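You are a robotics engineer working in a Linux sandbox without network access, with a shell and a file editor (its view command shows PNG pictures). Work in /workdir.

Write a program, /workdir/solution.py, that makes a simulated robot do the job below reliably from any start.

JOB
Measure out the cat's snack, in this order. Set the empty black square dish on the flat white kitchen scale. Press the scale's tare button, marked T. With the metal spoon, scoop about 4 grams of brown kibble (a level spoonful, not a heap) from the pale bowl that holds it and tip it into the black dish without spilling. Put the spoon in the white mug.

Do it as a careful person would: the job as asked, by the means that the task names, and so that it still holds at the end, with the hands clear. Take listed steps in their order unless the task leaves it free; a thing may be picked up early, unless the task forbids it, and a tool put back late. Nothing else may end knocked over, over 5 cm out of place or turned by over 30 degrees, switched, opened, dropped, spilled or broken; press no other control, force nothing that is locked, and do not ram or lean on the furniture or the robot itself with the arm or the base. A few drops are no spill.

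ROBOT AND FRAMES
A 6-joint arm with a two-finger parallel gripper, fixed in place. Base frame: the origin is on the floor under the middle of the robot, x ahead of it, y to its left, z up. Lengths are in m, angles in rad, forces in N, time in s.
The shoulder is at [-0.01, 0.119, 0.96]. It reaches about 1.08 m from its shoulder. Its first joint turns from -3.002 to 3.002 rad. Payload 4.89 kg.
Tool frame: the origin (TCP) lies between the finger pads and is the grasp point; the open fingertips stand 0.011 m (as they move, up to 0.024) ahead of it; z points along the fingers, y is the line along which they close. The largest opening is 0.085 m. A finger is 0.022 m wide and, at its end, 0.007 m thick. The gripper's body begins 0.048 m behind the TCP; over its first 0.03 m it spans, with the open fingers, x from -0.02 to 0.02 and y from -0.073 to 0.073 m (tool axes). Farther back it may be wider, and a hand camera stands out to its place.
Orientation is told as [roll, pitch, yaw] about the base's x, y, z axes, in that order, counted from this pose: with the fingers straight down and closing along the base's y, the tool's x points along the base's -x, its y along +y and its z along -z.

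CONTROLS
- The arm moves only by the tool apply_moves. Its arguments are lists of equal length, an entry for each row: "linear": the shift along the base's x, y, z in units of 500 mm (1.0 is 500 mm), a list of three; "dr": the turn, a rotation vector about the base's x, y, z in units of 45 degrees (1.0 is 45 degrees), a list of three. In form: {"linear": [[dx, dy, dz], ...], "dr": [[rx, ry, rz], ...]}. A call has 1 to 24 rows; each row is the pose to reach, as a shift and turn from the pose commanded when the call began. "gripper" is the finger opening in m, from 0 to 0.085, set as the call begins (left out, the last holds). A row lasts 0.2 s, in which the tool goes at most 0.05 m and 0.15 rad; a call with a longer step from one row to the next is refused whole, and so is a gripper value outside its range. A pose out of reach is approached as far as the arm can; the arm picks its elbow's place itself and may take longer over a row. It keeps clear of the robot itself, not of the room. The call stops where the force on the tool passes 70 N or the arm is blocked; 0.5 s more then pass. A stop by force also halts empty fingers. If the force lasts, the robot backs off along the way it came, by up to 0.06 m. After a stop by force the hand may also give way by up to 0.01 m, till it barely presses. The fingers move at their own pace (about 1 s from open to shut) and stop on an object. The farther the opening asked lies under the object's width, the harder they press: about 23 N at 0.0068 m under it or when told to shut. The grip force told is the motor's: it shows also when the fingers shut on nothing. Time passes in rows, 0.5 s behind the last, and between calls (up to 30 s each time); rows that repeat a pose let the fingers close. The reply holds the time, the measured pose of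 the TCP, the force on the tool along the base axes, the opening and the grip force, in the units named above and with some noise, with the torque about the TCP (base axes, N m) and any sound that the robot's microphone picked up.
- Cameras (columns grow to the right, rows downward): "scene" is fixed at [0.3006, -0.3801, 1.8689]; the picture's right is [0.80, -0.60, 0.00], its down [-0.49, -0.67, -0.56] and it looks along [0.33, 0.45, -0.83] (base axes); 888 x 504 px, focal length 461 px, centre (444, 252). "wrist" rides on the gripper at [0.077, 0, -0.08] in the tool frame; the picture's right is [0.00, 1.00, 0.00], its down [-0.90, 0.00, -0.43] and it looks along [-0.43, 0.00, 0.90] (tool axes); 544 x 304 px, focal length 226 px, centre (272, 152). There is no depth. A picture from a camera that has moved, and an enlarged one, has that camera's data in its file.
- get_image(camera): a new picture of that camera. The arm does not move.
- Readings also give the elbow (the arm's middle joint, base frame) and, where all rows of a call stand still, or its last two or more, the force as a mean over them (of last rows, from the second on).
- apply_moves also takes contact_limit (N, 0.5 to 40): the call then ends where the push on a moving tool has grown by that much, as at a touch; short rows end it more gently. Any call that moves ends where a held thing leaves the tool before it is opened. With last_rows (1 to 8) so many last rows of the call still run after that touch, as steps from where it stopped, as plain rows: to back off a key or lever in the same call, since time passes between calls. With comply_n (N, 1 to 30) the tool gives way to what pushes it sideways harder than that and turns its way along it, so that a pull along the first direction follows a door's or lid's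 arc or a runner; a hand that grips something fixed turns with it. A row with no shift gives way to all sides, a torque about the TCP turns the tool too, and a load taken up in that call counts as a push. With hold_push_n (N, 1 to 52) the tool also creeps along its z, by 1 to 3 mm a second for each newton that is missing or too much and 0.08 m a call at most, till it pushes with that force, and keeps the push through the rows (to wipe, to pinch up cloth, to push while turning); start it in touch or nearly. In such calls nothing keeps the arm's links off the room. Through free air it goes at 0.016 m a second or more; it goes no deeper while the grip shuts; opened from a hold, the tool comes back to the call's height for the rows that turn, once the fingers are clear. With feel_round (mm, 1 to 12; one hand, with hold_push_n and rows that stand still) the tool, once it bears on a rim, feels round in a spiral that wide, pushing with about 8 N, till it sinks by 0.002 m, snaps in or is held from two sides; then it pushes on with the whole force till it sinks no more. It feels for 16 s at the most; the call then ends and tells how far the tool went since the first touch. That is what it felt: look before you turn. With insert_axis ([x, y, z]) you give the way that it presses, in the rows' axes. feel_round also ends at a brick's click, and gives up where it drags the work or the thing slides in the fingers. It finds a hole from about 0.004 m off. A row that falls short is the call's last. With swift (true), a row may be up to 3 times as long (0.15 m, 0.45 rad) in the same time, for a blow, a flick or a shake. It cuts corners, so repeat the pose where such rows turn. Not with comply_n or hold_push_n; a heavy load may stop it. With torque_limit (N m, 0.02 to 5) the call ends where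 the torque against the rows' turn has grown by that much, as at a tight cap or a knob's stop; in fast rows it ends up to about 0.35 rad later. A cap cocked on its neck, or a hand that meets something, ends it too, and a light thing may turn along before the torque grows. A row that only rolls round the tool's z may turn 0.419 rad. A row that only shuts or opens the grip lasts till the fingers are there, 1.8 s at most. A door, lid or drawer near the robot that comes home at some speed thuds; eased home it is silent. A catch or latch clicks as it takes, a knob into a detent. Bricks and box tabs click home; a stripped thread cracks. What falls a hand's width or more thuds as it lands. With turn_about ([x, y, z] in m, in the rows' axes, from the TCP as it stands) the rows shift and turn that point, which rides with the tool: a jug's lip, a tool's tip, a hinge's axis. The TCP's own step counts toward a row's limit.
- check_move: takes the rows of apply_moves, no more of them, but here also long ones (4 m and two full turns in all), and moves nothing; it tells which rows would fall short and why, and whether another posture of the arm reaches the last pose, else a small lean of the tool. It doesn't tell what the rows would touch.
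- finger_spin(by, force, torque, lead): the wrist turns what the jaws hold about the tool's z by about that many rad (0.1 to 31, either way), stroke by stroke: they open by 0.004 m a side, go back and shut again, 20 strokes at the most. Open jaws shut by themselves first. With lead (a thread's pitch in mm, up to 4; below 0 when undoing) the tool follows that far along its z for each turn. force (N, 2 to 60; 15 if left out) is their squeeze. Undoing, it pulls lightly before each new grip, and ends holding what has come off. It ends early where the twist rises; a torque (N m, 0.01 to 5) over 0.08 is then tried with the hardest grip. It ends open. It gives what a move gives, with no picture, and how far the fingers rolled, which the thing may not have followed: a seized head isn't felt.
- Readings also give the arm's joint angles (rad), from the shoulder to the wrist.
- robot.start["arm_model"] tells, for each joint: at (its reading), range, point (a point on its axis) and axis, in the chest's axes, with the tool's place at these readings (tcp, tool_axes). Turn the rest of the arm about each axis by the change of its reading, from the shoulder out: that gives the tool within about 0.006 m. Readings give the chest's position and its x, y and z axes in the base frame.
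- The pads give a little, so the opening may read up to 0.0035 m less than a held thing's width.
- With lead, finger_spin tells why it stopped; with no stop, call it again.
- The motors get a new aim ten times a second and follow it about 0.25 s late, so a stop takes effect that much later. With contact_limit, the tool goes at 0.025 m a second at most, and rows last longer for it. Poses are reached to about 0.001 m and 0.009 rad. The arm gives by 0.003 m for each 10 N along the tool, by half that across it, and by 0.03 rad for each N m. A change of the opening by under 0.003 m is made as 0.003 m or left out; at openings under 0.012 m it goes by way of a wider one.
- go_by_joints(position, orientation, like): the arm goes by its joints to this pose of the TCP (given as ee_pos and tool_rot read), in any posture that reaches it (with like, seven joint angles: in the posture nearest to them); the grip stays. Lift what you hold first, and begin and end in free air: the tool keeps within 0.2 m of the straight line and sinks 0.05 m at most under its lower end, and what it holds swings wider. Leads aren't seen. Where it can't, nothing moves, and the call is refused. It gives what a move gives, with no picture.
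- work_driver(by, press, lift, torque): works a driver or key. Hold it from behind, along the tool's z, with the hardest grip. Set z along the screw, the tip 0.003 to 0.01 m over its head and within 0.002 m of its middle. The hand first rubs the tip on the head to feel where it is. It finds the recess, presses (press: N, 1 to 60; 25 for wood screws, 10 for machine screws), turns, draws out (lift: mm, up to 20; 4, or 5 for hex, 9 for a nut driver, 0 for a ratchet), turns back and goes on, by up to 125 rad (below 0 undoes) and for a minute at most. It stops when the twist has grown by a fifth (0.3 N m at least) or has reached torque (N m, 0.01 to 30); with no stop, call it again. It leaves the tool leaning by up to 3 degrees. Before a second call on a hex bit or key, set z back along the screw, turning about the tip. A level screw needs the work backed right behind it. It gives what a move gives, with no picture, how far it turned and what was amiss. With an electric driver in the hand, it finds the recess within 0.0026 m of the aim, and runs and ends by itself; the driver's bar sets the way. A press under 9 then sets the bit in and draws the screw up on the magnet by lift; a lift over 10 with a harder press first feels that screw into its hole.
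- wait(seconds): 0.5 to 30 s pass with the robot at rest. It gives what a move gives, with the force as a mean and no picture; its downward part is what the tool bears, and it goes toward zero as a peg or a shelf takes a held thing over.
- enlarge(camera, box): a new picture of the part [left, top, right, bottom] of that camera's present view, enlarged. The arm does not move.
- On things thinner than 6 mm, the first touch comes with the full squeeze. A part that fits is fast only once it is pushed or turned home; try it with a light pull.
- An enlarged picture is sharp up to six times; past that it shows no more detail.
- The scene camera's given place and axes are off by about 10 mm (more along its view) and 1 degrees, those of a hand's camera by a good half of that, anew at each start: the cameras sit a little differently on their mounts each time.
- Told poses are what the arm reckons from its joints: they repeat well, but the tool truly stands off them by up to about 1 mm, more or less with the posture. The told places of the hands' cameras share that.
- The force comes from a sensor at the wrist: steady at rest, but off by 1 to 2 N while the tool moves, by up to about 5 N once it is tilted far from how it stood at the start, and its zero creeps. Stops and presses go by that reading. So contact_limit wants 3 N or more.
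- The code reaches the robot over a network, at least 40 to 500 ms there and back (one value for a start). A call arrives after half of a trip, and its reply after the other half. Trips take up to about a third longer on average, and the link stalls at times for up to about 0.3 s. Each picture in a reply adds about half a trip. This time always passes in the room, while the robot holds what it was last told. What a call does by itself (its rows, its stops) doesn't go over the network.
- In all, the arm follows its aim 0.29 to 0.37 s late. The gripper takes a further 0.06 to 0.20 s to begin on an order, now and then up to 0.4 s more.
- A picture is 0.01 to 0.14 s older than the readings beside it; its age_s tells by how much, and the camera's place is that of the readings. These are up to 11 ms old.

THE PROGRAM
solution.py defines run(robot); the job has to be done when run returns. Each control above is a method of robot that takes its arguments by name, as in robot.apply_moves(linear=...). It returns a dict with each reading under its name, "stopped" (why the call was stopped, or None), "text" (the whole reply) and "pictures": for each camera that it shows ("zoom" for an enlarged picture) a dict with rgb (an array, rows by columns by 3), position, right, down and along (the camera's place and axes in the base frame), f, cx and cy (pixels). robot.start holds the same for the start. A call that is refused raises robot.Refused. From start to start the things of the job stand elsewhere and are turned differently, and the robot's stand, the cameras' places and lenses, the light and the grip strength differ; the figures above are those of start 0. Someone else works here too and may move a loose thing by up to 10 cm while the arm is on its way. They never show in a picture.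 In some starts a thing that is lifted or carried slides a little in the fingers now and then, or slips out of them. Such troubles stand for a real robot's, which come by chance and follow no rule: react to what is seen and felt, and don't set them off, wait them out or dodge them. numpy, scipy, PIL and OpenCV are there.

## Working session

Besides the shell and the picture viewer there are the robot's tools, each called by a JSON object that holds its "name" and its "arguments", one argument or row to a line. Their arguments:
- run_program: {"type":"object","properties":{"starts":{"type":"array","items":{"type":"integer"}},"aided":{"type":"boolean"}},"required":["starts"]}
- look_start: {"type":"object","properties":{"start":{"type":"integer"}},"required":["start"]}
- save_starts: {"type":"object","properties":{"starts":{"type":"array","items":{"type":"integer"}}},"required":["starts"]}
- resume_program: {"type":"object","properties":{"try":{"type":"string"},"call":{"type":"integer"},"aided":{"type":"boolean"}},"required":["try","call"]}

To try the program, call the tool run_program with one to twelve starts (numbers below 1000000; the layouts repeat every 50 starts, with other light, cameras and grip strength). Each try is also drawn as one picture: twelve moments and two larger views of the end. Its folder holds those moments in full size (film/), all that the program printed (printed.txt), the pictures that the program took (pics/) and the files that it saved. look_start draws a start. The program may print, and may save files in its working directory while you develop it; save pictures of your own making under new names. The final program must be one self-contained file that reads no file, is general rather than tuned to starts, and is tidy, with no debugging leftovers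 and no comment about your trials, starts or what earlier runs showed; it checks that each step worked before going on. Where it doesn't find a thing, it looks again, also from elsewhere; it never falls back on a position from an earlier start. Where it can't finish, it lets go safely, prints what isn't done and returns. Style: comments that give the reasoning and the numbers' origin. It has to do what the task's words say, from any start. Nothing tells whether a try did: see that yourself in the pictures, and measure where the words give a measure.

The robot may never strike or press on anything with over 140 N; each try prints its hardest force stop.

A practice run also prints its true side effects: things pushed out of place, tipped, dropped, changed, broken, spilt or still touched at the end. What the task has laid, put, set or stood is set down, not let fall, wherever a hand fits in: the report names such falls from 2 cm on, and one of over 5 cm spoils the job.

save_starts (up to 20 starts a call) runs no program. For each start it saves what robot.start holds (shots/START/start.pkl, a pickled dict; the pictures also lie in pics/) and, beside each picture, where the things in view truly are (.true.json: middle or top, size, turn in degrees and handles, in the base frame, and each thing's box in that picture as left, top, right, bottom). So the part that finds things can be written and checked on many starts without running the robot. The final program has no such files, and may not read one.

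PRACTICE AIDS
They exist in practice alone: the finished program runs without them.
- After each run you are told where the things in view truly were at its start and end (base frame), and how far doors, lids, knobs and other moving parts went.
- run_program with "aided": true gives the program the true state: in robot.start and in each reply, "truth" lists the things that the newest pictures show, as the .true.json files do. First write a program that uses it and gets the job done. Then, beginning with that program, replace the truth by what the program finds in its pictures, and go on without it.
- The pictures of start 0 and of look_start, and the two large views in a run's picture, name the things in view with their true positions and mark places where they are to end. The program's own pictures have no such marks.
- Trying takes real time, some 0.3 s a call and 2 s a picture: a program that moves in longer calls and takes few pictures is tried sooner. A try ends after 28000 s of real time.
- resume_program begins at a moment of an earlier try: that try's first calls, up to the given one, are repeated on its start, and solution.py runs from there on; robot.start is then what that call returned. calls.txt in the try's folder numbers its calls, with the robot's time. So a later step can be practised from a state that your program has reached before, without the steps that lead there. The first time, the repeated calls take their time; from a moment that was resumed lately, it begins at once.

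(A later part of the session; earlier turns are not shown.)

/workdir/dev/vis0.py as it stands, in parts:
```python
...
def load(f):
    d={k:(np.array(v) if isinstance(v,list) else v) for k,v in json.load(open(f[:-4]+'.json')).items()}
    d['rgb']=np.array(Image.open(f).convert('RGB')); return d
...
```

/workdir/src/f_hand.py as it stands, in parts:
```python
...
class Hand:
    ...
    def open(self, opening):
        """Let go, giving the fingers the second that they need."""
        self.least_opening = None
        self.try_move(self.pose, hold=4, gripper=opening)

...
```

{"name": "run_program", "arguments": {
  "starts": [30,31,32,33,34,35,36,37,38,39]
}}

```text
start 30: the program ran to its end; ended at 207 s after 114 calls; force stops 0; side effects: none; picture: runs/033_start30/film.png
truly, at the start (base frame, m): feeder dish middle [0.536, -0.079, 0.932], turned -29.0 degrees; kitchen scale pan top [0.618, -0.31, 0.928], turned -90.0 degrees; kitchen scale tare button middle [0.514, -0.365, 0.929], slid to -0.0 (shut 0.0, open 0.002); dessert spoon middle [0.567, 0.366, 0.914], turned -128.0 degrees; cat bowl middle [0.578, 0.111, 0.932], turned -104.0 degrees; mug middle [0.766, 0.274, 0.96], turned -120.0 degrees; kettle lid middle [0.818, 0.118, 1.125], turned to -0.0 degrees (shut 0.0, open 82.0)
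truly, at the end (base frame, m): feeder dish middle [0.618, -0.31, 0.95], turned 0.0 degrees; kitchen scale pan top [0.618, -0.31, 0.928], turned -90.0 degrees; kitchen scale tare button middle [0.514, -0.365, 0.929], slid to -0.0 (shut 0.0, open 0.002); cat bowl middle [0.578, 0.111, 0.932], turned -104.0 degrees; kitchen scale middle [0.6, -0.31, 0.919], turned -90.0 degrees; microwave door middle [0.748, -0.409, 1.046], turned to 0.0 degrees (shut 0.0, open 100.0); frother lid middle [0.735, -0.15, 1.098], turned -110.0 degrees; match box middle [0.82, -0.29, 1.184], turned -10.0 degrees; frothing jug middle [0.743, -0.128, 1.022], turned -110.0 degrees; milk frother start button middle [0.677, -0.129, 0.941], slid to -0.0 (shut 0.0, open 0.002); chocolate gift box middle [0.61, -0.54, 0.942], turned -94.0 degrees; milk frother middle [0.735, -0.15, 0.939], turned -110.0 degrees; microwave power dial middle [0.72, -0.639, 1.097], turned to 180.0 degrees (shut 0.0, open 180.0); microwave timer dial middle [0.72, -0.639, 1.004], turned to 0.0 degrees (shut 0.0, open 300.0); washing machine power button middle [0.516, -0.27, 0.748], slid to -0.0 (shut 0.0, open 0.002); popcorn bag middle [0.93, -0.447, 1.212]
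truly, parts that move: kitchen scale tare button slides from 0 (shut) to 2 (open) mm: -0 at the start, -0 to 1.6 on the way, -0 at the end; kettle lid turns from 0 (shut) to 82 (open) degrees: -0 at the start, -0 to -0 on the way, -0 at the end; kettle switch turns from 0 (shut) to 14 (open) degrees: 0 at the start, 0 to 0 on the way, 0 at the end; milk frother start button slides from 0 (shut) to 2 (open) mm: -0 at the start, -0 to -0 on the way, -0 at the end; washing machine soap drawer slides from 0 (shut) to 200 (open) mm: 0 at the start, 0 to 0 on the way, 0 at the end; microwave door turns from 0 (shut) to 100 (open) degrees: 0 at the start, 0 to 0 on the way, 0 at the end; washing machine power button slides from 0 (shut) to 2 (open) mm: -0 at the start, -0 to -0 on the way, -0 at the end; microwave power dial turns from 0 (shut) to 180 (open) degrees: 180 at the start, 180 to 180 on the way, 180 at the end
Done: the scale shows 4 g, and the spoon is in the mug.

start 31: the program ran to its end; ended at 219 s after 114 calls; force stops 0; side effects: none; picture: runs/033_start31/film.png
truly, at the start (base frame, m): feeder dish middle [0.586, -0.093, 0.932], turned -1.0 degrees; kitchen scale pan top [0.668, -0.26, 0.928], turned -90.0 degrees; kitchen scale tare button middle [0.564, -0.315, 0.929], slid to -0.0 (shut 0.0, open 0.002); dessert spoon middle [0.692, 0.393, 0.914], turned -160.0 degrees; cat bowl middle [0.604, 0.156, 0.932], turned -176.0 degrees; mug middle [0.816, 0.324, 0.96], turned -120.0 degrees; kitchen scale middle [0.65, -0.26, 0.919], turned -90.0 degrees
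truly, at the end (base frame, m): feeder dish middle [0.668, -0.258, 0.95], turned 0.0 degrees; kitchen scale pan top [0.668, -0.26, 0.928], turned -90.0 degrees; kitchen scale tare button middle [0.564, -0.315, 0.929], slid to -0.0 (shut 0.0, open 0.002); dessert spoon middle [0.844, 0.331, 0.992], turned 61.0 degrees; cat bowl middle [0.604, 0.156, 0.932], turned -176.0 degrees; mug middle [0.816, 0.324, 0.96], turned -120.0 degrees; kitchen scale middle [0.65, -0.26, 0.919], turned -90.0 degrees; microwave door middle [0.798, -0.359, 1.046], turned to 0.0 degrees (shut 0.0, open 100.0); frother lid middle [0.785, -0.1, 1.098], turned -110.0 degrees; match box middle [0.87, -0.24, 1.184], turned -10.0 degrees; frothing jug middle [0.793, -0.078, 1.022], turned -110.0 degrees; milk frother start button middle [0.727, -0.079, 0.941], slid to -0.0 (shut 0.0, open 0.002); chocolate gift box middle [0.66, -0.49, 0.942], turned -94.0 degrees; milk frother middle [0.785, -0.1, 0.939], turned -110.0 degrees; microwave power dial middle [0.77, -0.588, 1.097], turned to 180.0 degrees (shut 0.0, open 180.0); microwave timer dial middle [0.77, -0.588, 1.004], turned to 0.0 degrees (shut 0.0, open 300.0)
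truly, parts that move: kitchen scale tare button slides from 0 (shut) to 2 (open) mm: -0 at the start, -0 to 1.5 on the way, -0 at the end; kettle lid turns from 0 (shut) to 82 (open) degrees: -0 at the start, -0 to -0 on the way, -0 at the end; dishwasher start button slides from 0 (shut) to 2 (open) mm: -0 at the start, -0 to -0 on the way, -0 at the end; milk frother start button slides from 0 (shut) to 2 (open) mm: -0 at the start, -0 to -0 on the way, -0 at the end; washing machine program dial turns from 0 (shut) to 315 (open) degrees: 0 at the start, 0 to 0 on the way, 0 at the end; microwave door turns from 0 (shut) to 100 (open) degrees: 0 at the start, 0 to 0 on the way, 0 at the end; microwave power dial turns from 0 (shut) to 180 (open) degrees: 180 at the start, 180 to 180 on the way, 180 at the end; microwave timer dial turns from 0 (shut) to 300 (open) degrees: 0 at the start, 0 to 0 on the way, 0 at the end
Done: the scale shows 4 g, and the spoon is in the mug.

start 32: the program ran to its end; ended at 252 s after 131 calls; force stops 0; side effects: none; picture: runs/033_start32/film.png
truly, at the start (base frame, m): feeder dish middle [0.575, -0.083, 0.932], turned 5.0 degrees; kitchen scale pan top [0.668, -0.31, 0.928], turned -90.0 degrees; kitchen scale tare button middle [0.564, -0.365, 0.929], slid to -0.0 (shut 0.0, open 0.002); dessert spoon middle [0.584, 0.308, 0.914], turned 2.0 degrees; cat bowl middle [0.593, 0.076, 0.932], turned -148.0 degrees; mug middle [0.816, 0.274, 0.96], turned -120.0 degrees; frother lid middle [0.785, -0.15, 1.098], turned -110.0 degrees; kettle lid middle [0.868, 0.118, 1.125], turned to -0.0 degrees (shut 0.0, open 82.0); frothing jug middle [0.793, -0.128, 1.022], turned -110.0 degrees; milk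 frother start button middle [0.727, -0.129, 0.941], slid to -0.0 (shut 0.0, open 0.002)
truly, at the end (base frame, m): feeder dish middle [0.668, -0.308, 0.95], turned 0.0 degrees; kitchen scale pan top [0.668, -0.31, 0.928], turned -90.0 degrees; kitchen scale tare button middle [0.564, -0.365, 0.929], slid to -0.0 (shut 0.0, open 0.002); dessert spoon middle [0.847, 0.287, 0.995], turned -5.0 degrees; cat bowl middle [0.593, 0.076, 0.932], turned -148.0 degrees; mug middle [0.816, 0.274, 0.96], turned -120.0 degrees; kitchen scale middle [0.65, -0.31, 0.919], turned -90.0 degrees; microwave door middle [0.798, -0.409, 1.046], turned to 0.0 degrees (shut 0.0, open 100.0); frother lid middle [0.785, -0.15, 1.098], turned -110.0 degrees; match box middle [0.87, -0.29, 1.184], turned -10.0 degrees; frothing jug middle [0.793, -0.128, 1.022], turned -110.0 degrees; milk frother start button middle [0.727, -0.129, 0.941], slid to -0.0 (shut 0.0, open 0.002); chocolate gift box middle [0.66, -0.54, 0.942], turned -94.0 degrees; milk frother middle [0.785, -0.15, 0.939], turned -110.0 degrees; microwave power dial middle [0.77, -0.638, 1.097], turned to 180.0 degrees (shut 0.0, open 180.0); microwave timer dial middle [0.77, -0.638, 1.004], turned to 0.0 degrees (shut 0.0, open 300.0)
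truly, parts that move: kitchen scale tare button slides from 0 (shut) to 2 (open) mm: -0 at the start, -0 to 1.6 on the way, -0 at the end; kettle lid turns from 0 (shut) to 82 (open) degrees: -0 at the start, -0 to -0 on the way, -0 at the end; milk frother start button slides from 0 (shut) to 2 (open) mm: -0 at the start, -0 to -0 on the way, -0 at the end; dishwasher start button slides from 0 (shut) to 2 (open) mm: -0 at the start, -0 to -0 on the way, -0 at the end; washing machine soap drawer slides from 0 (shut) to 200 (open) mm: 0 at the start, 0 to 0 on the way, 0 at the end; microwave door turns from 0 (shut) to 100 (open) degrees: 0 at the start, 0 to 0 on the way, 0 at the end; microwave power dial turns from 0 (shut) to 180 (open) degrees: 180 at the start, 180 to 180 on the way, 180 at the end; microwave timer dial turns from 0 (shut) to 300 (open) degrees: 0 at the start, 0 to 0 on the way, 0 at the end
Done: the scale shows 4 g, and the spoon is in the mug.

start 33: the program ran to its end; ended at 50 s after 28 calls; force stops 1, the hardest at 91 N; side effects: frother lid was pushed out of place; frother lid was dropped, not set down; picture: runs/033_start33/film.png
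truly, at the start (base frame, m): feeder dish middle [0.519, 0.327, 0.932], turned -106.0 degrees; kitchen scale pan top [0.692, 0.253, 0.928], turned -45.0 degrees; kitchen scale tare button middle [0.657, 0.141, 0.929], slid to -0.0 (shut 0.0, open 0.002); dessert spoon middle [0.221, 0.671, 0.914], turned -151.0 degrees; cat bowl middle [0.393, 0.426, 0.932], turned 134.0 degrees; mug middle [0.383, 0.77, 0.96], turned -75.0 degrees
truly, at the end (base frame, m): feeder dish middle [0.519, 0.327, 0.932], turned -106.0 degrees; kitchen scale pan top [0.692, 0.253, 0.928], turned -45.0 degrees; kitchen scale tare button middle [0.657, 0.141, 0.929], slid to -0.0 (shut 0.0, open 0.002); dessert spoon middle [0.221, 0.671, 0.914], turned -151.0 degrees; cat bowl middle [0.393, 0.426, 0.932], turned 134.0 degrees; mug middle [0.383, 0.77, 0.96], turned -75.0 degrees; frothing jug middle [0.652, 0.471, 1.023], turned -68.0 degrees; milk frother start button middle [0.605, 0.423, 0.941], slid to -0.0 (shut 0.0, open 0.002); milk frother middle [0.661, 0.449, 0.939], turned -65.0 degrees; match box middle [0.82, 0.41, 1.184], turned 35.0 degrees; microwave door middle [0.853, 0.275, 1.046], turned to -0.0 degrees (shut 0.0, open 100.0); kitchen scale middle [0.679, 0.24, 0.919], turned -45.0 degrees; frother lid middle [0.635, 0.619, 0.923], turned -157.0 degrees; microwave turntable middle [0.968, 0.377, 0.958], turned to 0.0 degrees (shut 0.0, open 90.0); milk frother cord middle [0.84, 0.614, 0.948]; kettle lid middle [0.53, 0.697, 1.125], turned to -0.0 degrees (shut 0.0, open 82.0)
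truly, parts that move: kitchen scale tare button slides from 0 (shut) to 2 (open) mm: -0 at the start, -0 to -0 on the way, -0 at the end; milk frother start button slides from 0 (shut) to 2 (open) mm: -0 at the start, -0 to -0 on the way, -0 at the end; microwave door turns from 0 (shut) to 100 (open) degrees: 0 at the start, 0 to 0 on the way, -0 at the end; kettle lid turns from 0 (shut) to 82 (open) degrees: -0 at the start, -0 to -0 on the way, -0 at the end; washing machine program dial turns from 0 (shut) to 315 (open) degrees: 0 at the start, 0 to 0 on the way, 0 at the end; washing machine start button slides from 0 (shut) to 2 (open) mm: -0 at the start, -0 to -0 on the way, -0 at the end; washing machine power button slides from 0 (shut) to 2 (open) mm: -0 at the start, -0 to -0 on the way, -0 at the end; microwave turntable turns from 0 (shut) to 90 (open) degrees: 0 at the start, 0 to 0 on the way, 0 at the end
Stopping: the arm was stopped on its way.
Not done: setting the dish on the scale; taring the scale; measuring out 4 g of kibble; putting the spoon in the mug. The scale last showed 0 g.

start 34: the program ran to its end; ended at 223 s after 133 calls; force stops 0; side effects: none; picture: runs/033_start34/film.png
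truly, at the start (base frame, m): feeder dish middle [0.582, -0.127, 0.932], turned 71.0 degrees; kitchen scale pan top [0.668, -0.31, 0.928], turned -90.0 degrees; kitchen scale tare button middle [0.564, -0.365, 0.929], slid to -0.0 (shut 0.0, open 0.002); dessert spoon middle [0.633, 0.365, 0.914], turned -108.0 degrees; cat bowl middle [0.581, 0.066, 0.932], turned 70.0 degrees; mug middle [0.816, 0.274, 0.96], turned -120.0 degrees; frother lid middle [0.785, -0.15, 1.098], turned -110.0 degrees; kettle lid middle [0.868, 0.118, 1.125], turned to -0.0 degrees (shut 0.0, open 82.0); frothing jug middle [0.793, -0.128, 1.022], turned -110.0 degrees; milk frother start button middle [0.727, -0.129, 0.941], slid to -0.0 (shut 0.0, open 0.002)
truly, at the end (base frame, m): feeder dish middle [0.669, -0.311, 0.95], turned 90.0 degrees; kitchen scale pan top [0.668, -0.31, 0.928], turned -90.0 degrees; kitchen scale tare button middle [0.564, -0.365, 0.929], slid to -0.0 (shut 0.0, open 0.002); dessert spoon middle [0.846, 0.287, 0.994], turned -24.0 degrees; cat bowl middle [0.581, 0.066, 0.932], turned 70.0 degrees; mug middle [0.816, 0.274, 0.96], turned -120.0 degrees; kitchen scale middle [0.65, -0.31, 0.919], turned -90.0 degrees; microwave door middle [0.798, -0.409, 1.046], turned to 0.0 degrees (shut 0.0, open 100.0); frother lid middle [0.785, -0.15, 1.098], turned -110.0 degrees; match box middle [0.87, -0.29, 1.184], turned -10.0 degrees; frothing jug middle [0.793, -0.128, 1.022], turned -110.0 degrees; milk frother start button middle [0.727, -0.129, 0.941], slid to -0.0 (shut 0.0, open 0.002); chocolate gift box middle [0.66, -0.54, 0.942], turned -94.0 degrees; milk frother middle [0.785, -0.15, 0.939], turned -110.0 degrees; microwave power dial middle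 [0.77, -0.638, 1.097], turned to 180.0 degrees (shut 0.0, open 180.0); microwave timer dial middle [0.77, -0.638, 1.004], turned to 0.0 degrees (shut 0.0, open 300.0)
truly, parts that move: kitchen scale tare button slides from 0 (shut) to 2 (open) mm: -0 at the start, -0 to 1.3 on the way, -0 at the end; kettle lid turns from 0 (shut) to 82 (open) degrees: -0 at the start, -0 to -0 on the way, -0 at the end; milk frother start button slides from 0 (shut) to 2 (open) mm: -0 at the start, -0 to -0 on the way, -0 at the end; washing machine soap drawer slides from 0 (shut) to 200 (open) mm: 0 at the start, 0 to 0 on the way, 0 at the end; microwave door turns from 0 (shut) to 100 (open) degrees: 0 at the start, 0 to 0 on the way, 0 at the end; microwave power dial turns from 0 (shut) to 180 (open) degrees: 180 at the start, 180 to 180 on the way, 180 at the end; microwave turntable turns from 0 (shut) to 90 (open) degrees: 0 at the start, 0 to 0 on the way, 0 at the end; microwave timer dial turns from 0 (shut) to 300 (open) degrees: 0 at the start, 0 to 0 on the way, 0 at the end
Done: the scale shows 4 g, and the spoon is in the mug.

start 35: the program ran to its end; ended at 204 s after 122 calls; force stops 0; side effects: none; picture: runs/033_start35/film.png
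truly, at the start (base frame, m): feeder dish middle [0.612, -0.142, 0.932], turned -94.0 degrees; kitchen scale pan top [0.668, -0.31, 0.928], turned -90.0 degrees; kitchen scale tare button middle [0.564, -0.365, 0.929], slid to -0.0 (shut 0.0, open 0.002); dessert spoon middle [0.634, 0.323, 0.914], turned 139.0 degrees; cat bowl middle [0.599, 0.036, 0.932], turned -97.0 degrees; mug middle [0.816, 0.274, 0.96], turned -120.0 degrees
truly, at the end (base frame, m): feeder dish middle [0.669, -0.309, 0.95], turned -90.0 degrees; kitchen scale pan top [0.668, -0.31, 0.928], turned -90.0 degrees; kitchen scale tare button middle [0.564, -0.365, 0.929], slid to -0.0 (shut 0.0, open 0.002); dessert spoon middle [0.846, 0.286, 0.995], turned -8.0 degrees; cat bowl middle [0.599, 0.036, 0.932], turned -97.0 degrees; mug middle [0.816, 0.274, 0.96], turned -120.0 degrees; kitchen scale middle [0.65, -0.31, 0.919], turned -90.0 degrees; microwave door middle [0.798, -0.409, 1.046], turned to 0.0 degrees (shut 0.0, open 100.0); frother lid middle [0.785, -0.15, 1.098], turned -110.0 degrees; match box middle [0.87, -0.29, 1.184], turned -10.0 degrees; frothing jug middle [0.793, -0.128, 1.022], turned -110.0 degrees; milk frother start button middle [0.727, -0.129, 0.941], slid to -0.0 (shut 0.0, open 0.002); chocolate gift box middle [0.66, -0.54, 0.942], turned -94.0 degrees; milk frother middle [0.785, -0.15, 0.939], turned -110.0 degrees; microwave power dial middle [0.77, -0.638, 1.097], turned to 180.0 degrees (shut 0.0, open 180.0); microwave timer dial middle [0.77, -0.638, 1.004], turned to 0.0 degrees (shut 0.0, open 300.0)
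truly, parts that move: kitchen scale tare button slides from 0 (shut) to 2 (open) mm: -0 at the start, -0 to 1.5 on the way, -0 at the end; kettle lid turns from 0 (shut) to 82 (open) degrees: -0 at the start, -0 to -0 on the way, -0 at the end; milk frother start button slides from 0 (shut) to 2 (open) mm: -0 at the start, -0 to -0 on the way, -0 at the end; washing machine soap drawer slides from 0 (shut) to 200 (open) mm: 0 at the start, 0 to 0 on the way, 0 at the end; microwave door turns from 0 (shut) to 100 (open) degrees: 0 at the start, 0 to 0 on the way, 0 at the end; microwave power dial turns from 0 (shut) to 180 (open) degrees: 180 at the start, 180 to 180 on the way, 180 at the end; microwave turntable turns from 0 (shut) to 90 (open) degrees: 0 at the start, 0 to 0 on the way, 0 at the end; microwave timer dial turns from 0 (shut) to 300 (open) degrees: 0 at the start, 0 to 0 on the way, 0 at the end
Done: the scale shows 4 g, and the spoon is in the mug.

start 36: the program ran to its end; ended at 185 s after 114 calls; force stops 0; side effects: none; picture: runs/033_start36/film.png
truly, at the start (base frame, m): feeder dish middle [0.522, -0.18, 0.932], turned -66.0 degrees; kitchen scale pan top [0.618, -0.36, 0.928], turned -90.0 degrees; kitchen scale tare button middle [0.514, -0.415, 0.929], slid to -0.0 (shut 0.0, open 0.002); dessert spoon middle [0.582, 0.3, 0.914], turned 115.0 degrees; cat bowl middle [0.539, 0.019, 0.932], turned -41.0 degrees; mug middle [0.766, 0.224, 0.96], turned -120.0 degrees; kettle lid middle [0.818, 0.068, 1.125], turned to -0.0 degrees (shut 0.0, open 82.0); kettle middle [0.802, 0.091, 1.024], turned 125.0 degrees; small tray middle [0.785, 0.26, 0.916], turned -85.0 degrees; frother lid middle [0.735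, -0.2, 1.098], turned -110.0 degrees; kettle base middle [0.82, 0.065, 0.921], turned 125.0 degrees; kettle switch middle [0.868, 0.166, 0.948], turned to 0.0 degrees (shut 0.0, open 14.0); frothing jug middle [0.743, -0.178, 1.022], turned -110.0 degrees; milk frother start button middle [0.677, -0.179, 0.941], slid to -0.0 (shut 0.0, open 0.002)
truly, at the end (base frame, m): feeder dish middle [0.62, -0.36, 0.95], turned -90.0 degrees; kitchen scale pan top [0.618, -0.36, 0.928], turned -90.0 degrees; kitchen scale tare button middle [0.514, -0.415, 0.929], slid to -0.0 (shut 0.0, open 0.002); dessert spoon middle [0.797, 0.235, 0.994], turned -42.0 degrees; cat bowl middle [0.539, 0.019, 0.932], turned -41.0 degrees; mug middle [0.766, 0.224, 0.96], turned -120.0 degrees; kitchen scale middle [0.6, -0.36, 0.919], turned -90.0 degrees; microwave door middle [0.748, -0.459, 1.046], turned to 0.0 degrees (shut 0.0, open 100.0); frother lid middle [0.735, -0.2, 1.098], turned -110.0 degrees; match box middle [0.82, -0.34, 1.184], turned -10.0 degrees; frothing jug middle [0.743, -0.178, 1.022], turned -110.0 degrees; milk frother start button middle [0.677, -0.179, 0.941], slid to -0.0 (shut 0.0, open 0.002); chocolate gift box middle [0.61, -0.59, 0.942], turned -94.0 degrees; milk frother middle [0.735, -0.2, 0.939], turned -110.0 degrees; microwave timer dial middle [0.72, -0.689, 1.004], turned to 0.0 degrees (shut 0.0, open 300.0); popcorn bag middle [0.93, -0.497, 1.212]
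truly, parts that move: kitchen scale tare button slides from 0 (shut) to 2 (open) mm: -0 at the start, -0 to 1.1 on the way, -0 at the end; kettle lid turns from 0 (shut) to 82 (open) degrees: -0 at the start, -0 to -0 on the way, -0 at the end; kettle switch turns from 0 (shut) to 14 (open) degrees: 0 at the start, 0 to 0 on the way, 0 at the end; milk frother start button slides from 0 (shut) to 2 (open) mm: -0 at the start, -0 to -0 on the way, -0 at the end; microwave door turns from 0 (shut) to 100 (open) degrees: 0 at the start, 0 to 0 on the way, 0 at the end; microwave timer dial turns from 0 (shut) to 300 (open) degrees: 0 at the start, 0 to 0 on the way, 0 at the end; microwave turntable turns from 0 (shut) to 90 (open) degrees: 0 at the start, 0 to 0 on the way, 0 at the end; washing machine program dial turns from 0 (shut) to 315 (open) degrees: 0 at the start, 0 to 0 on the way, 0 at the end
Done: the scale shows 4 g, and the spoon is in the mug.

start 37: the program ran to its end; ended at 227 s after 116 calls; force stops 0; side effects: none; picture: runs/033_start37/film.png
truly, at the start (base frame, m): feeder dish middle [0.616, -0.025, 0.932], turned -17.0 degrees; kitchen scale pan top [0.668, -0.26, 0.928], turned -90.0 degrees; kitchen scale tare button middle [0.564, -0.315, 0.929], slid to -0.0 (shut 0.0, open 0.002); dessert spoon middle [0.601, 0.394, 0.914], turned -116.0 degrees; cat bowl middle [0.615, 0.222, 0.932], turned -158.0 degrees; mug middle [0.816, 0.324, 0.96], turned -120.0 degrees; frother lid middle [0.785, -0.1, 1.098], turned -110.0 degrees; frothing jug middle [0.793, -0.078, 1.022], turned -110.0 degrees; milk frother start button middle [0.727, -0.079, 0.941], slid to -0.0 (shut 0.0, open 0.002); kitchen scale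 middle [0.65, -0.26, 0.919], turned -90.0 degrees; match box middle [0.87, -0.24, 1.184], turned -10.0 degrees
truly, at the end (base frame, m): feeder dish middle [0.668, -0.261, 0.95], turned 0.0 degrees; kitchen scale pan top [0.668, -0.26, 0.928], turned -90.0 degrees; kitchen scale tare button middle [0.564, -0.315, 0.929], slid to -0.0 (shut 0.0, open 0.002); dessert spoon middle [0.844, 0.331, 0.992], turned 60.0 degrees; cat bowl middle [0.615, 0.222, 0.932], turned -158.0 degrees; mug middle [0.816, 0.324, 0.96], turned -120.0 degrees; kitchen scale middle [0.65, -0.26, 0.919], turned -90.0 degrees; microwave door middle [0.798, -0.359, 1.046], turned to 0.0 degrees (shut 0.0, open 100.0); frother lid middle [0.785, -0.1, 1.098], turned -110.0 degrees; match box middle [0.87, -0.24, 1.184], turned -10.0 degrees; frothing jug middle [0.793, -0.078, 1.022], turned -110.0 degrees; milk frother start button middle [0.727, -0.079, 0.941], slid to -0.0 (shut 0.0, open 0.002); chocolate gift box middle [0.66, -0.49, 0.942], turned -94.0 degrees; milk frother middle [0.785, -0.1, 0.939], turned -110.0 degrees; microwave power dial middle [0.77, -0.589, 1.097], turned to 180.0 degrees (shut 0.0, open 180.0); microwave timer dial middle [0.77, -0.589, 1.004], turned to 0.0 degrees (shut 0.0, open 300.0)
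truly, parts that move: kitchen scale tare button slides from 0 (shut) to 2 (open) mm: -0 at the start, -0 to 1.3 on the way, -0 at the end; milk frother start button slides from 0 (shut) to 2 (open) mm: -0 at the start, -0 to -0 on the way, -0 at the end; kettle lid turns from 0 (shut) to 82 (open) degrees: -0 at the start, -0 to -0 on the way, -0 at the end; dishwasher start button slides from 0 (shut) to 2 (open) mm: -0 at the start, -0 to -0 on the way, -0 at the end; washing machine program dial turns from 0 (shut) to 315 (open) degrees: 0 at the start, 0 to 0 on the way, 0 at the end; microwave door turns from 0 (shut) to 100 (open) degrees: 0 at the start, 0 to 0 on the way, 0 at the end; microwave timer dial turns from 0 (shut) to 300 (open) degrees: 0 at the start, 0 to 0 on the way, 0 at the end; microwave turntable turns from 0 (shut) to 90 (open) degrees: 0 at the start, 0 to 0 on the way, 0 at the end
Done: the scale shows 4 g, and the spoon is in the mug.

start 38: the program ran to its end; ended at 248 s after 130 calls; force stops 0; side effects: none; picture: runs/033_start38/film.png
truly, at the start (base frame, m): feeder dish middle [0.531, -0.118, 0.932], turned -174.0 degrees; kitchen scale pan top [0.618, -0.36, 0.928], turned -90.0 degrees; kitchen scale tare button middle [0.514, -0.415, 0.929], slid to -0.0 (shut 0.0, open 0.002); dessert spoon middle [0.607, 0.191, 0.914], turned 43.0 degrees; cat bowl middle [0.57, 0.02, 0.932], turned -90.0 degrees; mug middle [0.766, 0.224, 0.96], turned -120.0 degrees; kettle lid middle [0.818, 0.068, 1.125], turned to -0.0 degrees (shut 0.0, open 82.0); frother lid middle [0.735, -0.2, 1.098], turned -110.0 degrees; kettle middle [0.802, 0.091, 1.024], turned 125.0 degrees
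truly, at the end (base frame, m): feeder dish middle [0.619, -0.359, 0.95], turned -180.0 degrees; kitchen scale pan top [0.618, -0.36, 0.928], turned -90.0 degrees; kitchen scale tare button middle [0.514, -0.415, 0.929], slid to -0.0 (shut 0.0, open 0.002); dessert spoon middle [0.796, 0.236, 0.995], turned -1.0 degrees; cat bowl middle [0.57, 0.02, 0.932], turned -90.0 degrees; mug middle [0.766, 0.224, 0.96], turned -120.0 degrees; kitchen scale middle [0.6, -0.36, 0.919], turned -90.0 degrees; microwave door middle [0.748, -0.459, 1.046], turned to 0.0 degrees (shut 0.0, open 100.0); frother lid middle [0.735, -0.2, 1.098], turned -110.0 degrees; match box middle [0.82, -0.34, 1.184], turned -10.0 degrees; frothing jug middle [0.743, -0.178, 1.022], turned -110.0 degrees; milk frother start button middle [0.677, -0.179, 0.941], slid to -0.0 (shut 0.0, open 0.002); chocolate gift box middle [0.61, -0.59, 0.942], turned -94.0 degrees; milk frother middle [0.735, -0.2, 0.939], turned -110.0 degrees; microwave power dial middle [0.72, -0.689, 1.097], turned to 180.0 degrees (shut 0.0, open 180.0); microwave timer dial middle [0.72, -0.689, 1.004], turned to 0.0 degrees (shut 0.0, open 300.0)
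truly, parts that move: kitchen scale tare button slides from 0 (shut) to 2 (open) mm: -0 at the start, -0 to 1 on the way, -0 at the end; kettle lid turns from 0 (shut) to 82 (open) degrees: -0 at the start, -0 to -0 on the way, -0 at the end; kettle switch turns from 0 (shut) to 14 (open) degrees: 0 at the start, 0 to 0 on the way, 0 at the end; milk frother start button slides from 0 (shut) to 2 (open) mm: -0 at the start, -0 to -0 on the way, -0 at the end; washing machine soap drawer slides from 0 (shut) to 200 (open) mm: 0 at the start, 0 to 0 on the way, 0 at the end; microwave door turns from 0 (shut) to 100 (open) degrees: 0 at the start, 0 to 0 on the way, 0 at the end; washing machine program dial turns from 0 (shut) to 315 (open) degrees: 0 at the start, 0 to 0 on the way, 0 at the end; microwave turntable turns from 0 (shut) to 90 (open) degrees: 0 at the start, 0 to 0 on the way, 0 at the end
Done: the scale shows 4 g, and the spoon is in the mug.

start 39: the program ran to its end; ended at 329 s after 185 calls; force stops 0; side effects: none; picture: runs/033_start39/film.png
truly, at the start (base frame, m): feeder dish middle [0.513, -0.065, 0.932], turned 173.0 degrees; kitchen scale pan top [0.618, -0.31, 0.928], turned -90.0 degrees; kitchen scale tare button middle [0.514, -0.365, 0.929], slid to -0.0 (shut 0.0, open 0.002); dessert spoon middle [0.613, 0.333, 0.914], turned -172.0 degrees; cat bowl middle [0.574, 0.093, 0.932], turned -19.0 degrees; mug middle [0.766, 0.274, 0.96], turned -120.0 degrees; frother lid middle [0.735, -0.15, 1.098], turned -110.0 degrees; frothing jug middle [0.743, -0.128, 1.022], turned -110.0 degrees; milk frother start button middle [0.677, -0.129, 0.941], slid to -0.0 (shut 0.0, open 0.002); kettle lid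 middle [0.818, 0.118, 1.125], turned to -0.0 degrees (shut 0.0, open 82.0); milk frother middle [0.735, -0.15, 0.939], turned -110.0 degrees; kettle middle [0.802, 0.141, 1.024], turned 125.0 degrees; match box middle [0.82, -0.29, 1.184], turned -10.0 degrees
truly, at the end (base frame, m): feeder dish middle [0.618, -0.309, 0.95], turned -180.0 degrees; kitchen scale pan top [0.618, -0.31, 0.928], turned -90.0 degrees; kitchen scale tare button middle [0.514, -0.365, 0.929], slid to -0.0 (shut 0.0, open 0.002); dessert spoon middle [0.797, 0.287, 0.995], turned -5.0 degrees; cat bowl middle [0.574, 0.093, 0.932], turned -19.0 degrees; mug middle [0.766, 0.274, 0.96], turned -120.0 degrees; kitchen scale middle [0.6, -0.31, 0.919], turned -90.0 degrees; microwave door middle [0.748, -0.409, 1.046], turned to 0.0 degrees (shut 0.0, open 100.0); frother lid middle [0.735, -0.15, 1.098], turned -110.0 degrees; match box middle [0.82, -0.29, 1.184], turned -10.0 degrees; frothing jug middle [0.743, -0.128, 1.022], turned -110.0 degrees; milk frother start button middle [0.677, -0.129, 0.941], slid to -0.0 (shut 0.0, open 0.002); chocolate gift box middle [0.61, -0.54, 0.942], turned -94.0 degrees; milk frother middle [0.735, -0.15, 0.939], turned -110.0 degrees; microwave timer dial middle [0.72, -0.638, 1.004], turned to 0.0 degrees (shut 0.0, open 300.0); microwave turntable middle [0.901, -0.417, 0.958], turned to 0.0 degrees (shut 0.0, open 90.0)
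truly, parts that move: kitchen scale tare button slides from 0 (shut) to 2 (open) mm: -0 at the start, -0 to 1.5 on the way, -0 at the end; milk frother start button slides from 0 (shut) to 2 (open) mm: -0 at the start, -0 to -0 on the way, -0 at the end; kettle lid turns from 0 (shut) to 82 (open) degrees: -0 at the start, -0 to -0 on the way, -0 at the end; kettle switch turns from 0 (shut) to 14 (open) degrees: 0 at the start, 0 to 0 on the way, 0 at the end; microwave door turns from 0 (shut) to 100 (open) degrees: 0 at the start, 0 to 0 on the way, 0 at the end; microwave power dial turns from 0 (shut) to 180 (open) degrees: 180 at the start, 180 to 180 on the way, 180 at the end; microwave timer dial turns from 0 (shut) to 300 (open) degrees: 0 at the start, 0 to 0 on the way, 0 at the end; microwave turntable turns from 0 (shut) to 90 (open) degrees: 0 at the start, 0 to 0 on the way, 0 at the end
Looking again: the spoon is not where it was.
Done: the scale shows 4 g, and the spoon is in the mug.
```

View /workdir/runs/033_start33/film.png

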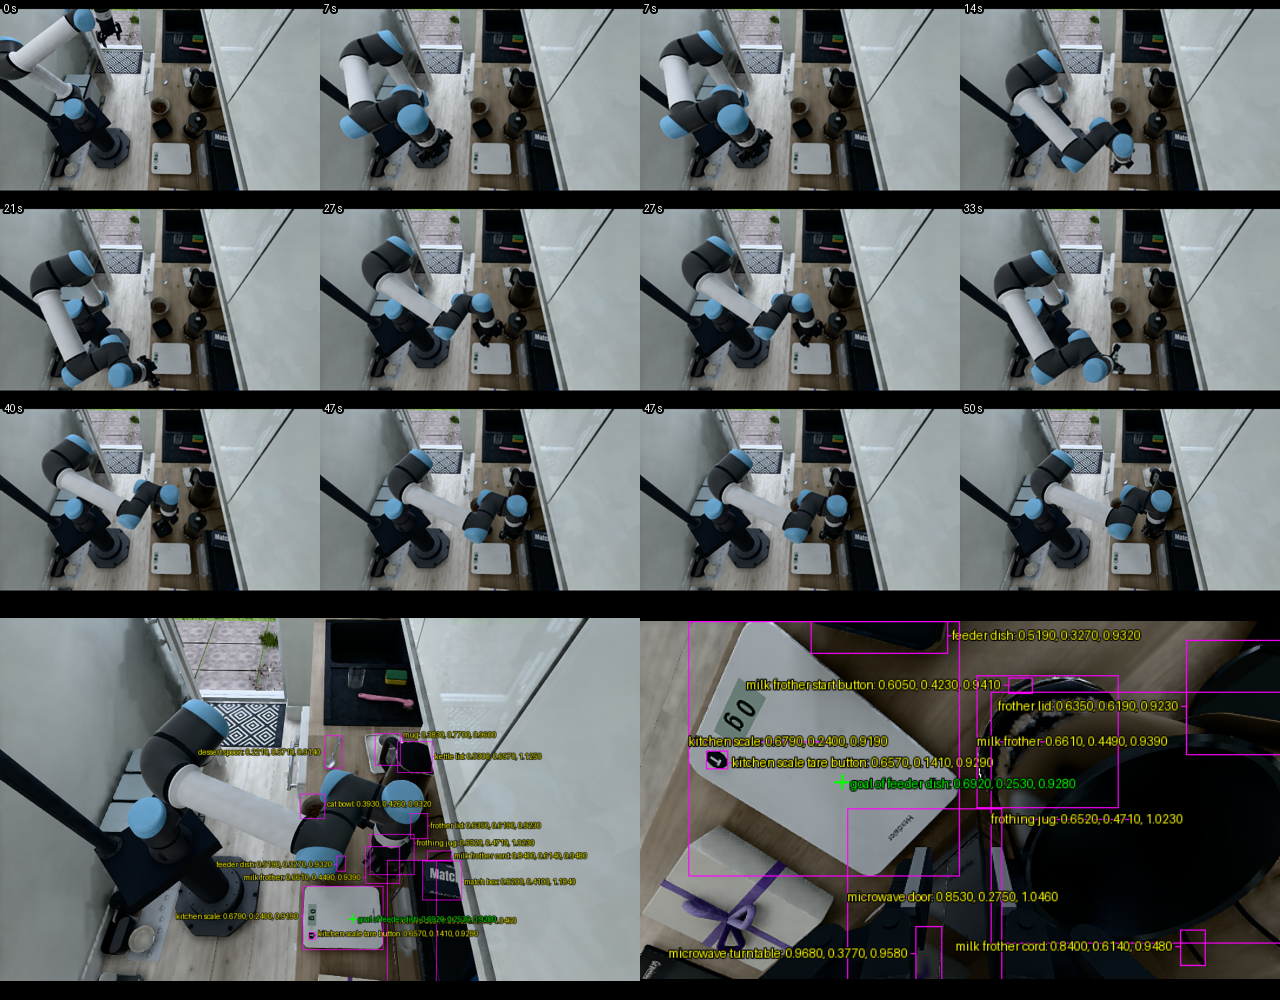

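```bash
cd /workdir && cat runs/033_start33/calls.txt | cut -c1-160; ls runs/033_start33/pics | head -30; ls shots | tr '\n' ' '
```

```text
1 3.4 s apply_moves
2 3.6 s get_image
3 4.0 s enlarge
4 6.5 s apply_moves
5 6.8 s get_image
6 9.7 s apply_moves
7 9.9 s get_image
8 14.4 s apply_moves
9 14.7 s get_image
10 17.3 s apply_moves
11 17.6 s get_image
12 20.8 s apply_moves
13 21.0 s get_image
14 23.5 s apply_moves
15 23.8 s get_image
16 27.2 s apply_moves
17 27.4 s get_image
18 30.6 s apply_moves
19 30.9 s get_image
20 33.3 s apply_moves
21 33.5 s get_image
22 40.3 s apply_moves
23 40.5 s get_image
24 43.4 s apply_moves
25 43.7 s get_image
26 46.8 s apply_moves
27 48.7 s apply_moves
28 49.8 s apply_moves
000_scene.json
000_scene.png
000_wrist.json
000_wrist.png
002_wrist.json
002_wrist.png
003_zoom.json
003_zoom.png
006_wrist.json
006_wrist.png
008_wrist.json
008_wrist.png
011_wrist.json
011_wrist.png
013_wrist.json
013_wrist.png
016_wrist.json
016_wrist.png
018_wrist.json
018_wrist.png
021_wrist.json
021_wrist.png
023_wrist.json
023_wrist.png
026_wrist.json
026_wrist.png
029_wrist.json
029_wrist.png
031_wrist.json
031_wrist.png
0 1 10 11 12 13 14 15 16 17 18 19 2 20 21 22 23 24 25 26 27 28 29 3 4 5 6 7 8 9 
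```

{"name": "save_starts", "arguments": {
  "starts": [33,83,133,183,233,30,31,32,34,35,36,37,38,39]
}}

```text
shots/33: start.pkl, pics/000_scene.true.json, pics/000_wrist.true.json
shots/83: start.pkl, pics/000_scene.true.json, pics/000_wrist.true.json
shots/133: start.pkl, pics/000_scene.true.json, pics/000_wrist.true.json
shots/183: start.pkl, pics/000_scene.true.json, pics/000_wrist.true.json
shots/233: start.pkl, pics/000_scene.true.json, pics/000_wrist.true.json
shots/30: start.pkl, pics/000_scene.true.json, pics/000_wrist.true.json
shots/31: start.pkl, pics/000_scene.true.json, pics/000_wrist.true.json
shots/32: start.pkl, pics/000_scene.true.json, pics/000_wrist.true.json
shots/34: start.pkl, pics/000_scene.true.json, pics/000_wrist.true.json
shots/35: start.pkl, pics/000_scene.true.json, pics/000_wrist.true.json
shots/36: start.pkl, pics/000_scene.true.json, pics/000_wrist.true.json
shots/37: start.pkl, pics/000_scene.true.json, pics/000_wrist.true.json
shots/38: start.pkl, pics/000_scene.true.json, pics/000_wrist.true.json
shots/39: start.pkl, pics/000_scene.true.json, pics/000_wrist.true.json
```

```bash
cd /workdir && cat dev/ds.py; python - <<'E'
import pickle,json,numpy as np,glob
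np.set_printoptions(precision=3,suppress=True,linewidth=200)
for s in sorted(int(x.split('/')[1]) for x in glob.glob('shots/*')):
    d=pickle.load(open(f'shots/{s}/start.pkl','rb'))
    c=d['pictures']['scene']
    print(s,np.array(d['ee_pos']),np.array(d['tool_rot']),np.array(d['joint angles'])[[0,-1]],np.array(c['position']),np.array(c['along']),round(c['f']))
print(d.keys())
E
```

```text
import pickle,glob,numpy as np,cv2,sys,os
G={}
def load_src(parts):
    src=''.join(open('/workdir/src/'+p).read() for p in parts)
    exec(compile(src,'src','exec'),G); return G
def datasets():
    out={}
    for f in sorted(glob.glob('/workdir/runs/01[34]_start*/data.pkl')):
        out[int(f.split('start')[1].split('/')[0])]=pickle.load(open(f,'rb'))
    return dict(sorted(out.items()))
def truth(e,name):
    for t in e['truth']:
        if t['name']==name: return t
def mont(ims,cols,out,scale=1):
    h=max(i.shape[0] for i in ims); w=max(i.shape[1] for i in ims)
    rows=(len(ims)+cols-1)//cols
    M=np.zeros((rows*h,cols*w,3),np.uint8)
    for k,i in enumerate(ims):
        if i.ndim==2: i=np.dstack([i]*3)
        M[k//cols*h:k//cols*h+i.shape[0],k%cols*w:k%cols*w+i.shape[1]]=np.clip(i,0,255)
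    if scale!=1: M=cv2.resize(M,None,fx=scale,fy=scale,interpolation=cv2.INTER_AREA if scale<1 else cv2.INTER_CUBIC)
    cv2.imwrite('/workdir/view/'+out+'.png',M[...,::-1])
class FakeHand:
    def __init__(s,e): s.at=e['at']; s.axes=e['axes']; s.opening=e['opening']; s.held_points=None
def view(e,mount):
    return G['View'](e['pic'],mount,G['Hand'].blockers(FakeHand(e)))
def unview(d):
    v=G['View'].__new__(G['View']); v.__dict__.update(d); v.rgb=np.asarray(d['picture']['rgb'],np.float32); return v
def draw(v,O=None,f=None,gamma=0.75):
    im=(255*(v.rgb/255)**gamma).copy()
    cv2.drawContours(im,cv2.findContours(1-v.clear,cv2.RETR_LIST,cv2.CHAIN_APPROX_NONE)[0],-1,(255,0,0),1)
    if f is not None:
        for p in v.pixels(O.silhouette(v,f[0],f[1])[0]): cv2.circle(im,(int(round(p[0])),int(round(p[1]))),1,(0,255,0),-1)
    return im
ALL=['a_head.py','b_view.py','c_scale.py','d_things.py','f_hand.py','g_job.py']
0 [0.369 0.339 1.256] [ 0.002  0.    -0.002] [0.536 0.536] [ 0.301 -0.38   1.869] [ 0.333  0.449 -0.829] 461
1 [0.506 0.108 1.22 ] [0. 0. 0.] [-0.058 -0.058] [0.632 0.635 1.816] [-0.148 -0.56  -0.815] 512
2 [ 0.431 -0.358  1.221] [0.    0.002 0.   ] [-1.03 -1.03] [0.573 0.87  2.015] [ 0.043 -0.638 -0.768] 690
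3 [ 0.496 -0.206  1.221] [0. 0. 0.] [-0.723 -0.724] [0.06  0.79  1.837] [ 0.422 -0.622 -0.659] 692
4 [ 0.463 -0.103  1.244] [ 0.    -0.002  0.   ] [-0.578 -0.579] [0.35  0.497 1.841] [ 0.303 -0.441 -0.845] 506
5 [0.35  0.292 1.279] [0. 0. 0.] [0.459 0.459] [0.629 0.629 1.852] [-0.136 -0.515 -0.846] 504
6 [ 0.255 -0.292  1.292] [0. 0. 0.] [-1.374 -1.374] [0.414 0.738 1.566] [ 0.268 -0.776 -0.571] 663
7 [ 0.308 -0.237  1.306] [ 0.     0.    -0.002] [-1.164 -1.162] [0.428 0.753 1.701] [ 0.209 -0.666 -0.716] 505
8 [0.452 0.097 1.237] [0.    0.002 0.   ] [-0.096 -0.096] [ 0.347 -0.582  1.659] [ 0.339  0.681 -0.649] 470
9 [0.347 0.173 1.324] [0. 0. 0.] [0.131 0.133] [0.377 0.875 1.585] [ 0.182 -0.761 -0.623] 508
10 [ 0.386 -0.037  1.318] [0.002 0.    0.   ] [-0.536 -0.536] [0.676 0.656 1.762] [-0.032 -0.609 -0.793] 508
11 [0.509 0.076 1.217] [0.    0.    0.002] [-0.131 -0.134] [0.128 0.692 1.562] [ 0.504 -0.629 -0.592] 578
12 [0.454 0.107 1.229] [0. 0. 0.] [-0.07 -0.07] [ 0.22  -0.666  1.561] [ 0.419  0.722 -0.551] 501
13 [ 0.445 -0.051  1.251] [0. 0. 0.] [-0.483 -0.483] [0.361 0.957 1.934] [ 0.172 -0.684 -0.709] 692
14 [0.368 0.124 1.319] [0. 0. 0.] [-0.033 -0.033] [0.53  0.566 1.804] [ 0.207 -0.533 -0.82 ] 546
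15 [ 0.413 -0.231  1.268] [-0.002 -0.002  0.   ] [-0.901 -0.901] [0.21  0.518 1.797] [ 0.434 -0.434 -0.789] 598
16 [0.411 0.177 1.271] [ 0.    -0.002 -0.001] [0.12 0.12] [ 0.174 -0.635  1.573] [ 0.454  0.696 -0.557] 506
17 [0.332 0.338 1.246] [ 0.002 -0.002  0.002] [0.578 0.578] [ 0.18  -0.502  1.768] [ 0.426  0.539 -0.727] 481
18 [0.321 0.323 1.238] [0.003 0.002 0.   ] [0.56 0.56] [ 0.123 -0.9    1.758] [ 0.387  0.747 -0.541] 692
19 [0.432 0.196 1.238] [ 0.    -0.002  0.   ] [0.161 0.161] [0.117 0.614 1.546] [ 0.519 -0.635 -0.572] 647
20 [ 0.5   -0.04   1.259] [ 0.     0.    -0.002] [-0.398 -0.398] [0.282 0.864 2.003] [ 0.269 -0.605 -0.75 ] 692
21 [ 0.423 -0.3    1.241] [0.002 0.002 0.   ] [-0.977 -0.977] [0.424 0.714 1.572] [ 0.199 -0.773 -0.602] 611
22 [0.432 0.158 1.258] [0. 0. 0.] [0.065 0.063] [0.488 0.497 1.827] [ 0.263 -0.453 -0.852] 553
23 [ 0.45  -0.152  1.244] [-0.002  0.     0.002] [-0.696 -0.698] [0.339 0.719 1.684] [ 0.321 -0.624 -0.713] 528
24 [0.336 0.194 1.3  ] [ 0.    -0.002  0.   ] [0.204 0.206] [0.66  0.572 1.803] [-0.087 -0.539 -0.838] 516
25 [0.465 0.093 1.254] [-0.002  0.     0.   ] [-0.103 -0.103] [0.543 1.172 1.783] [ 0.023 -0.8   -0.6  ] 692
26 [ 0.435 -0.354  1.261] [ 0.    -0.002  0.   ] [-1.021 -1.019] [0.272 0.503 1.817] [ 0.347 -0.472 -0.811] 575
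27 [0.457 0.07  1.256] [0. 0. 0.] [-0.162 -0.162] [0.407 0.682 1.768] [ 0.231 -0.586 -0.777] 485
28 [ 0.369 -0.246  1.318] [ 0.     0.    -0.002] [-1.019 -1.018] [0.225 0.628 1.704] [ 0.434 -0.542 -0.719] 572
29 [0.382 0.281 1.225] [0. 0. 0.] [0.4 0.4] [ 0.47  -0.544  1.772] [ 0.104  0.639 -0.762] 450
30 [0.423 0.216 1.251] [ 0.    -0.002  0.   ] [0.215 0.213] [ 0.058 -0.546  1.622] [ 0.542  0.598 -0.59 ] 517
31 [ 0.341 -0.329  1.221] [0.    0.    0.002] [-1.18  -1.182] [0.094 0.965 1.888] [ 0.398 -0.651 -0.646] 692
32 [0.476 0.053 1.252] [ 0.    -0.002 -0.002] [-0.199 -0.199] [0.406 0.771 1.544] [ 0.254 -0.762 -0.596] 547
33 [0.032 0.387 1.273] [ 0.    -0.002  0.002] [1.29  1.288] [0.781 0.043 1.852] [-0.398  0.373 -0.838] 444
34 [0.474 0.022 1.266] [0. 0. 0.] [-0.278 -0.276] [0.518 1.011 1.867] [ 0.08  -0.743 -0.665] 692
35 [0.374 0.104 1.294] [0. 0. 0.] [-0.098 -0.098] [0.387 0.505 1.83 ] [ 0.302 -0.447 -0.842] 526
36 [0.542 0.143 1.217] [ 0.    -0.002 -0.002] [0.017 0.019] [ 0.463 -0.673  1.752] [ 0.035  0.661 -0.75 ] 450
37 [ 0.465 -0.095  1.284] [0. 0. 0.] [-0.559 -0.559] [0.148 0.469 1.757] [ 0.487 -0.396 -0.779] 579
38 [0.468 0.079 1.281] [ 0.    -0.002 -0.002] [-0.136 -0.134] [0.197 0.592 1.561] [ 0.456 -0.664 -0.593] 624
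39 [ 0.474 -0.009  1.238] [0. 0. 0.] [-0.349 -0.351] [ 0.611 -0.497  1.866] [-0.083  0.504 -0.86 ] 448
83 [0.207 0.427 1.26 ] [0.    0.    0.002] [0.937 0.935] [-0.139  0.855  1.691] [ 0.578 -0.374 -0.725] 507
133 [0.33  0.341 1.246] [ 0.    -0.002  0.   ] [0.588 0.59 ] [ 0.938 -0.037  1.682] [-0.556  0.455 -0.696] 451
183 [0.266 0.421 1.219] [0. 0. 0.] [0.826 0.826] [-0.19   0.93   1.562] [ 0.639 -0.463 -0.614] 534
233 [0.358 0.321 1.262] [0. 0. 0.] [0.51 0.51] [-0.438  0.788  1.961] [ 0.652 -0.231 -0.722] 692
dict_keys(['stopped', 'text', 't', 'ee_pos', 'tool_rot', 'contact_force', 'wrist_torque', 'opening', 'grip_force', 'joint angles', 'elbow', 'chest position', 'chest axes', 'pictures', 'arm_model'])
```

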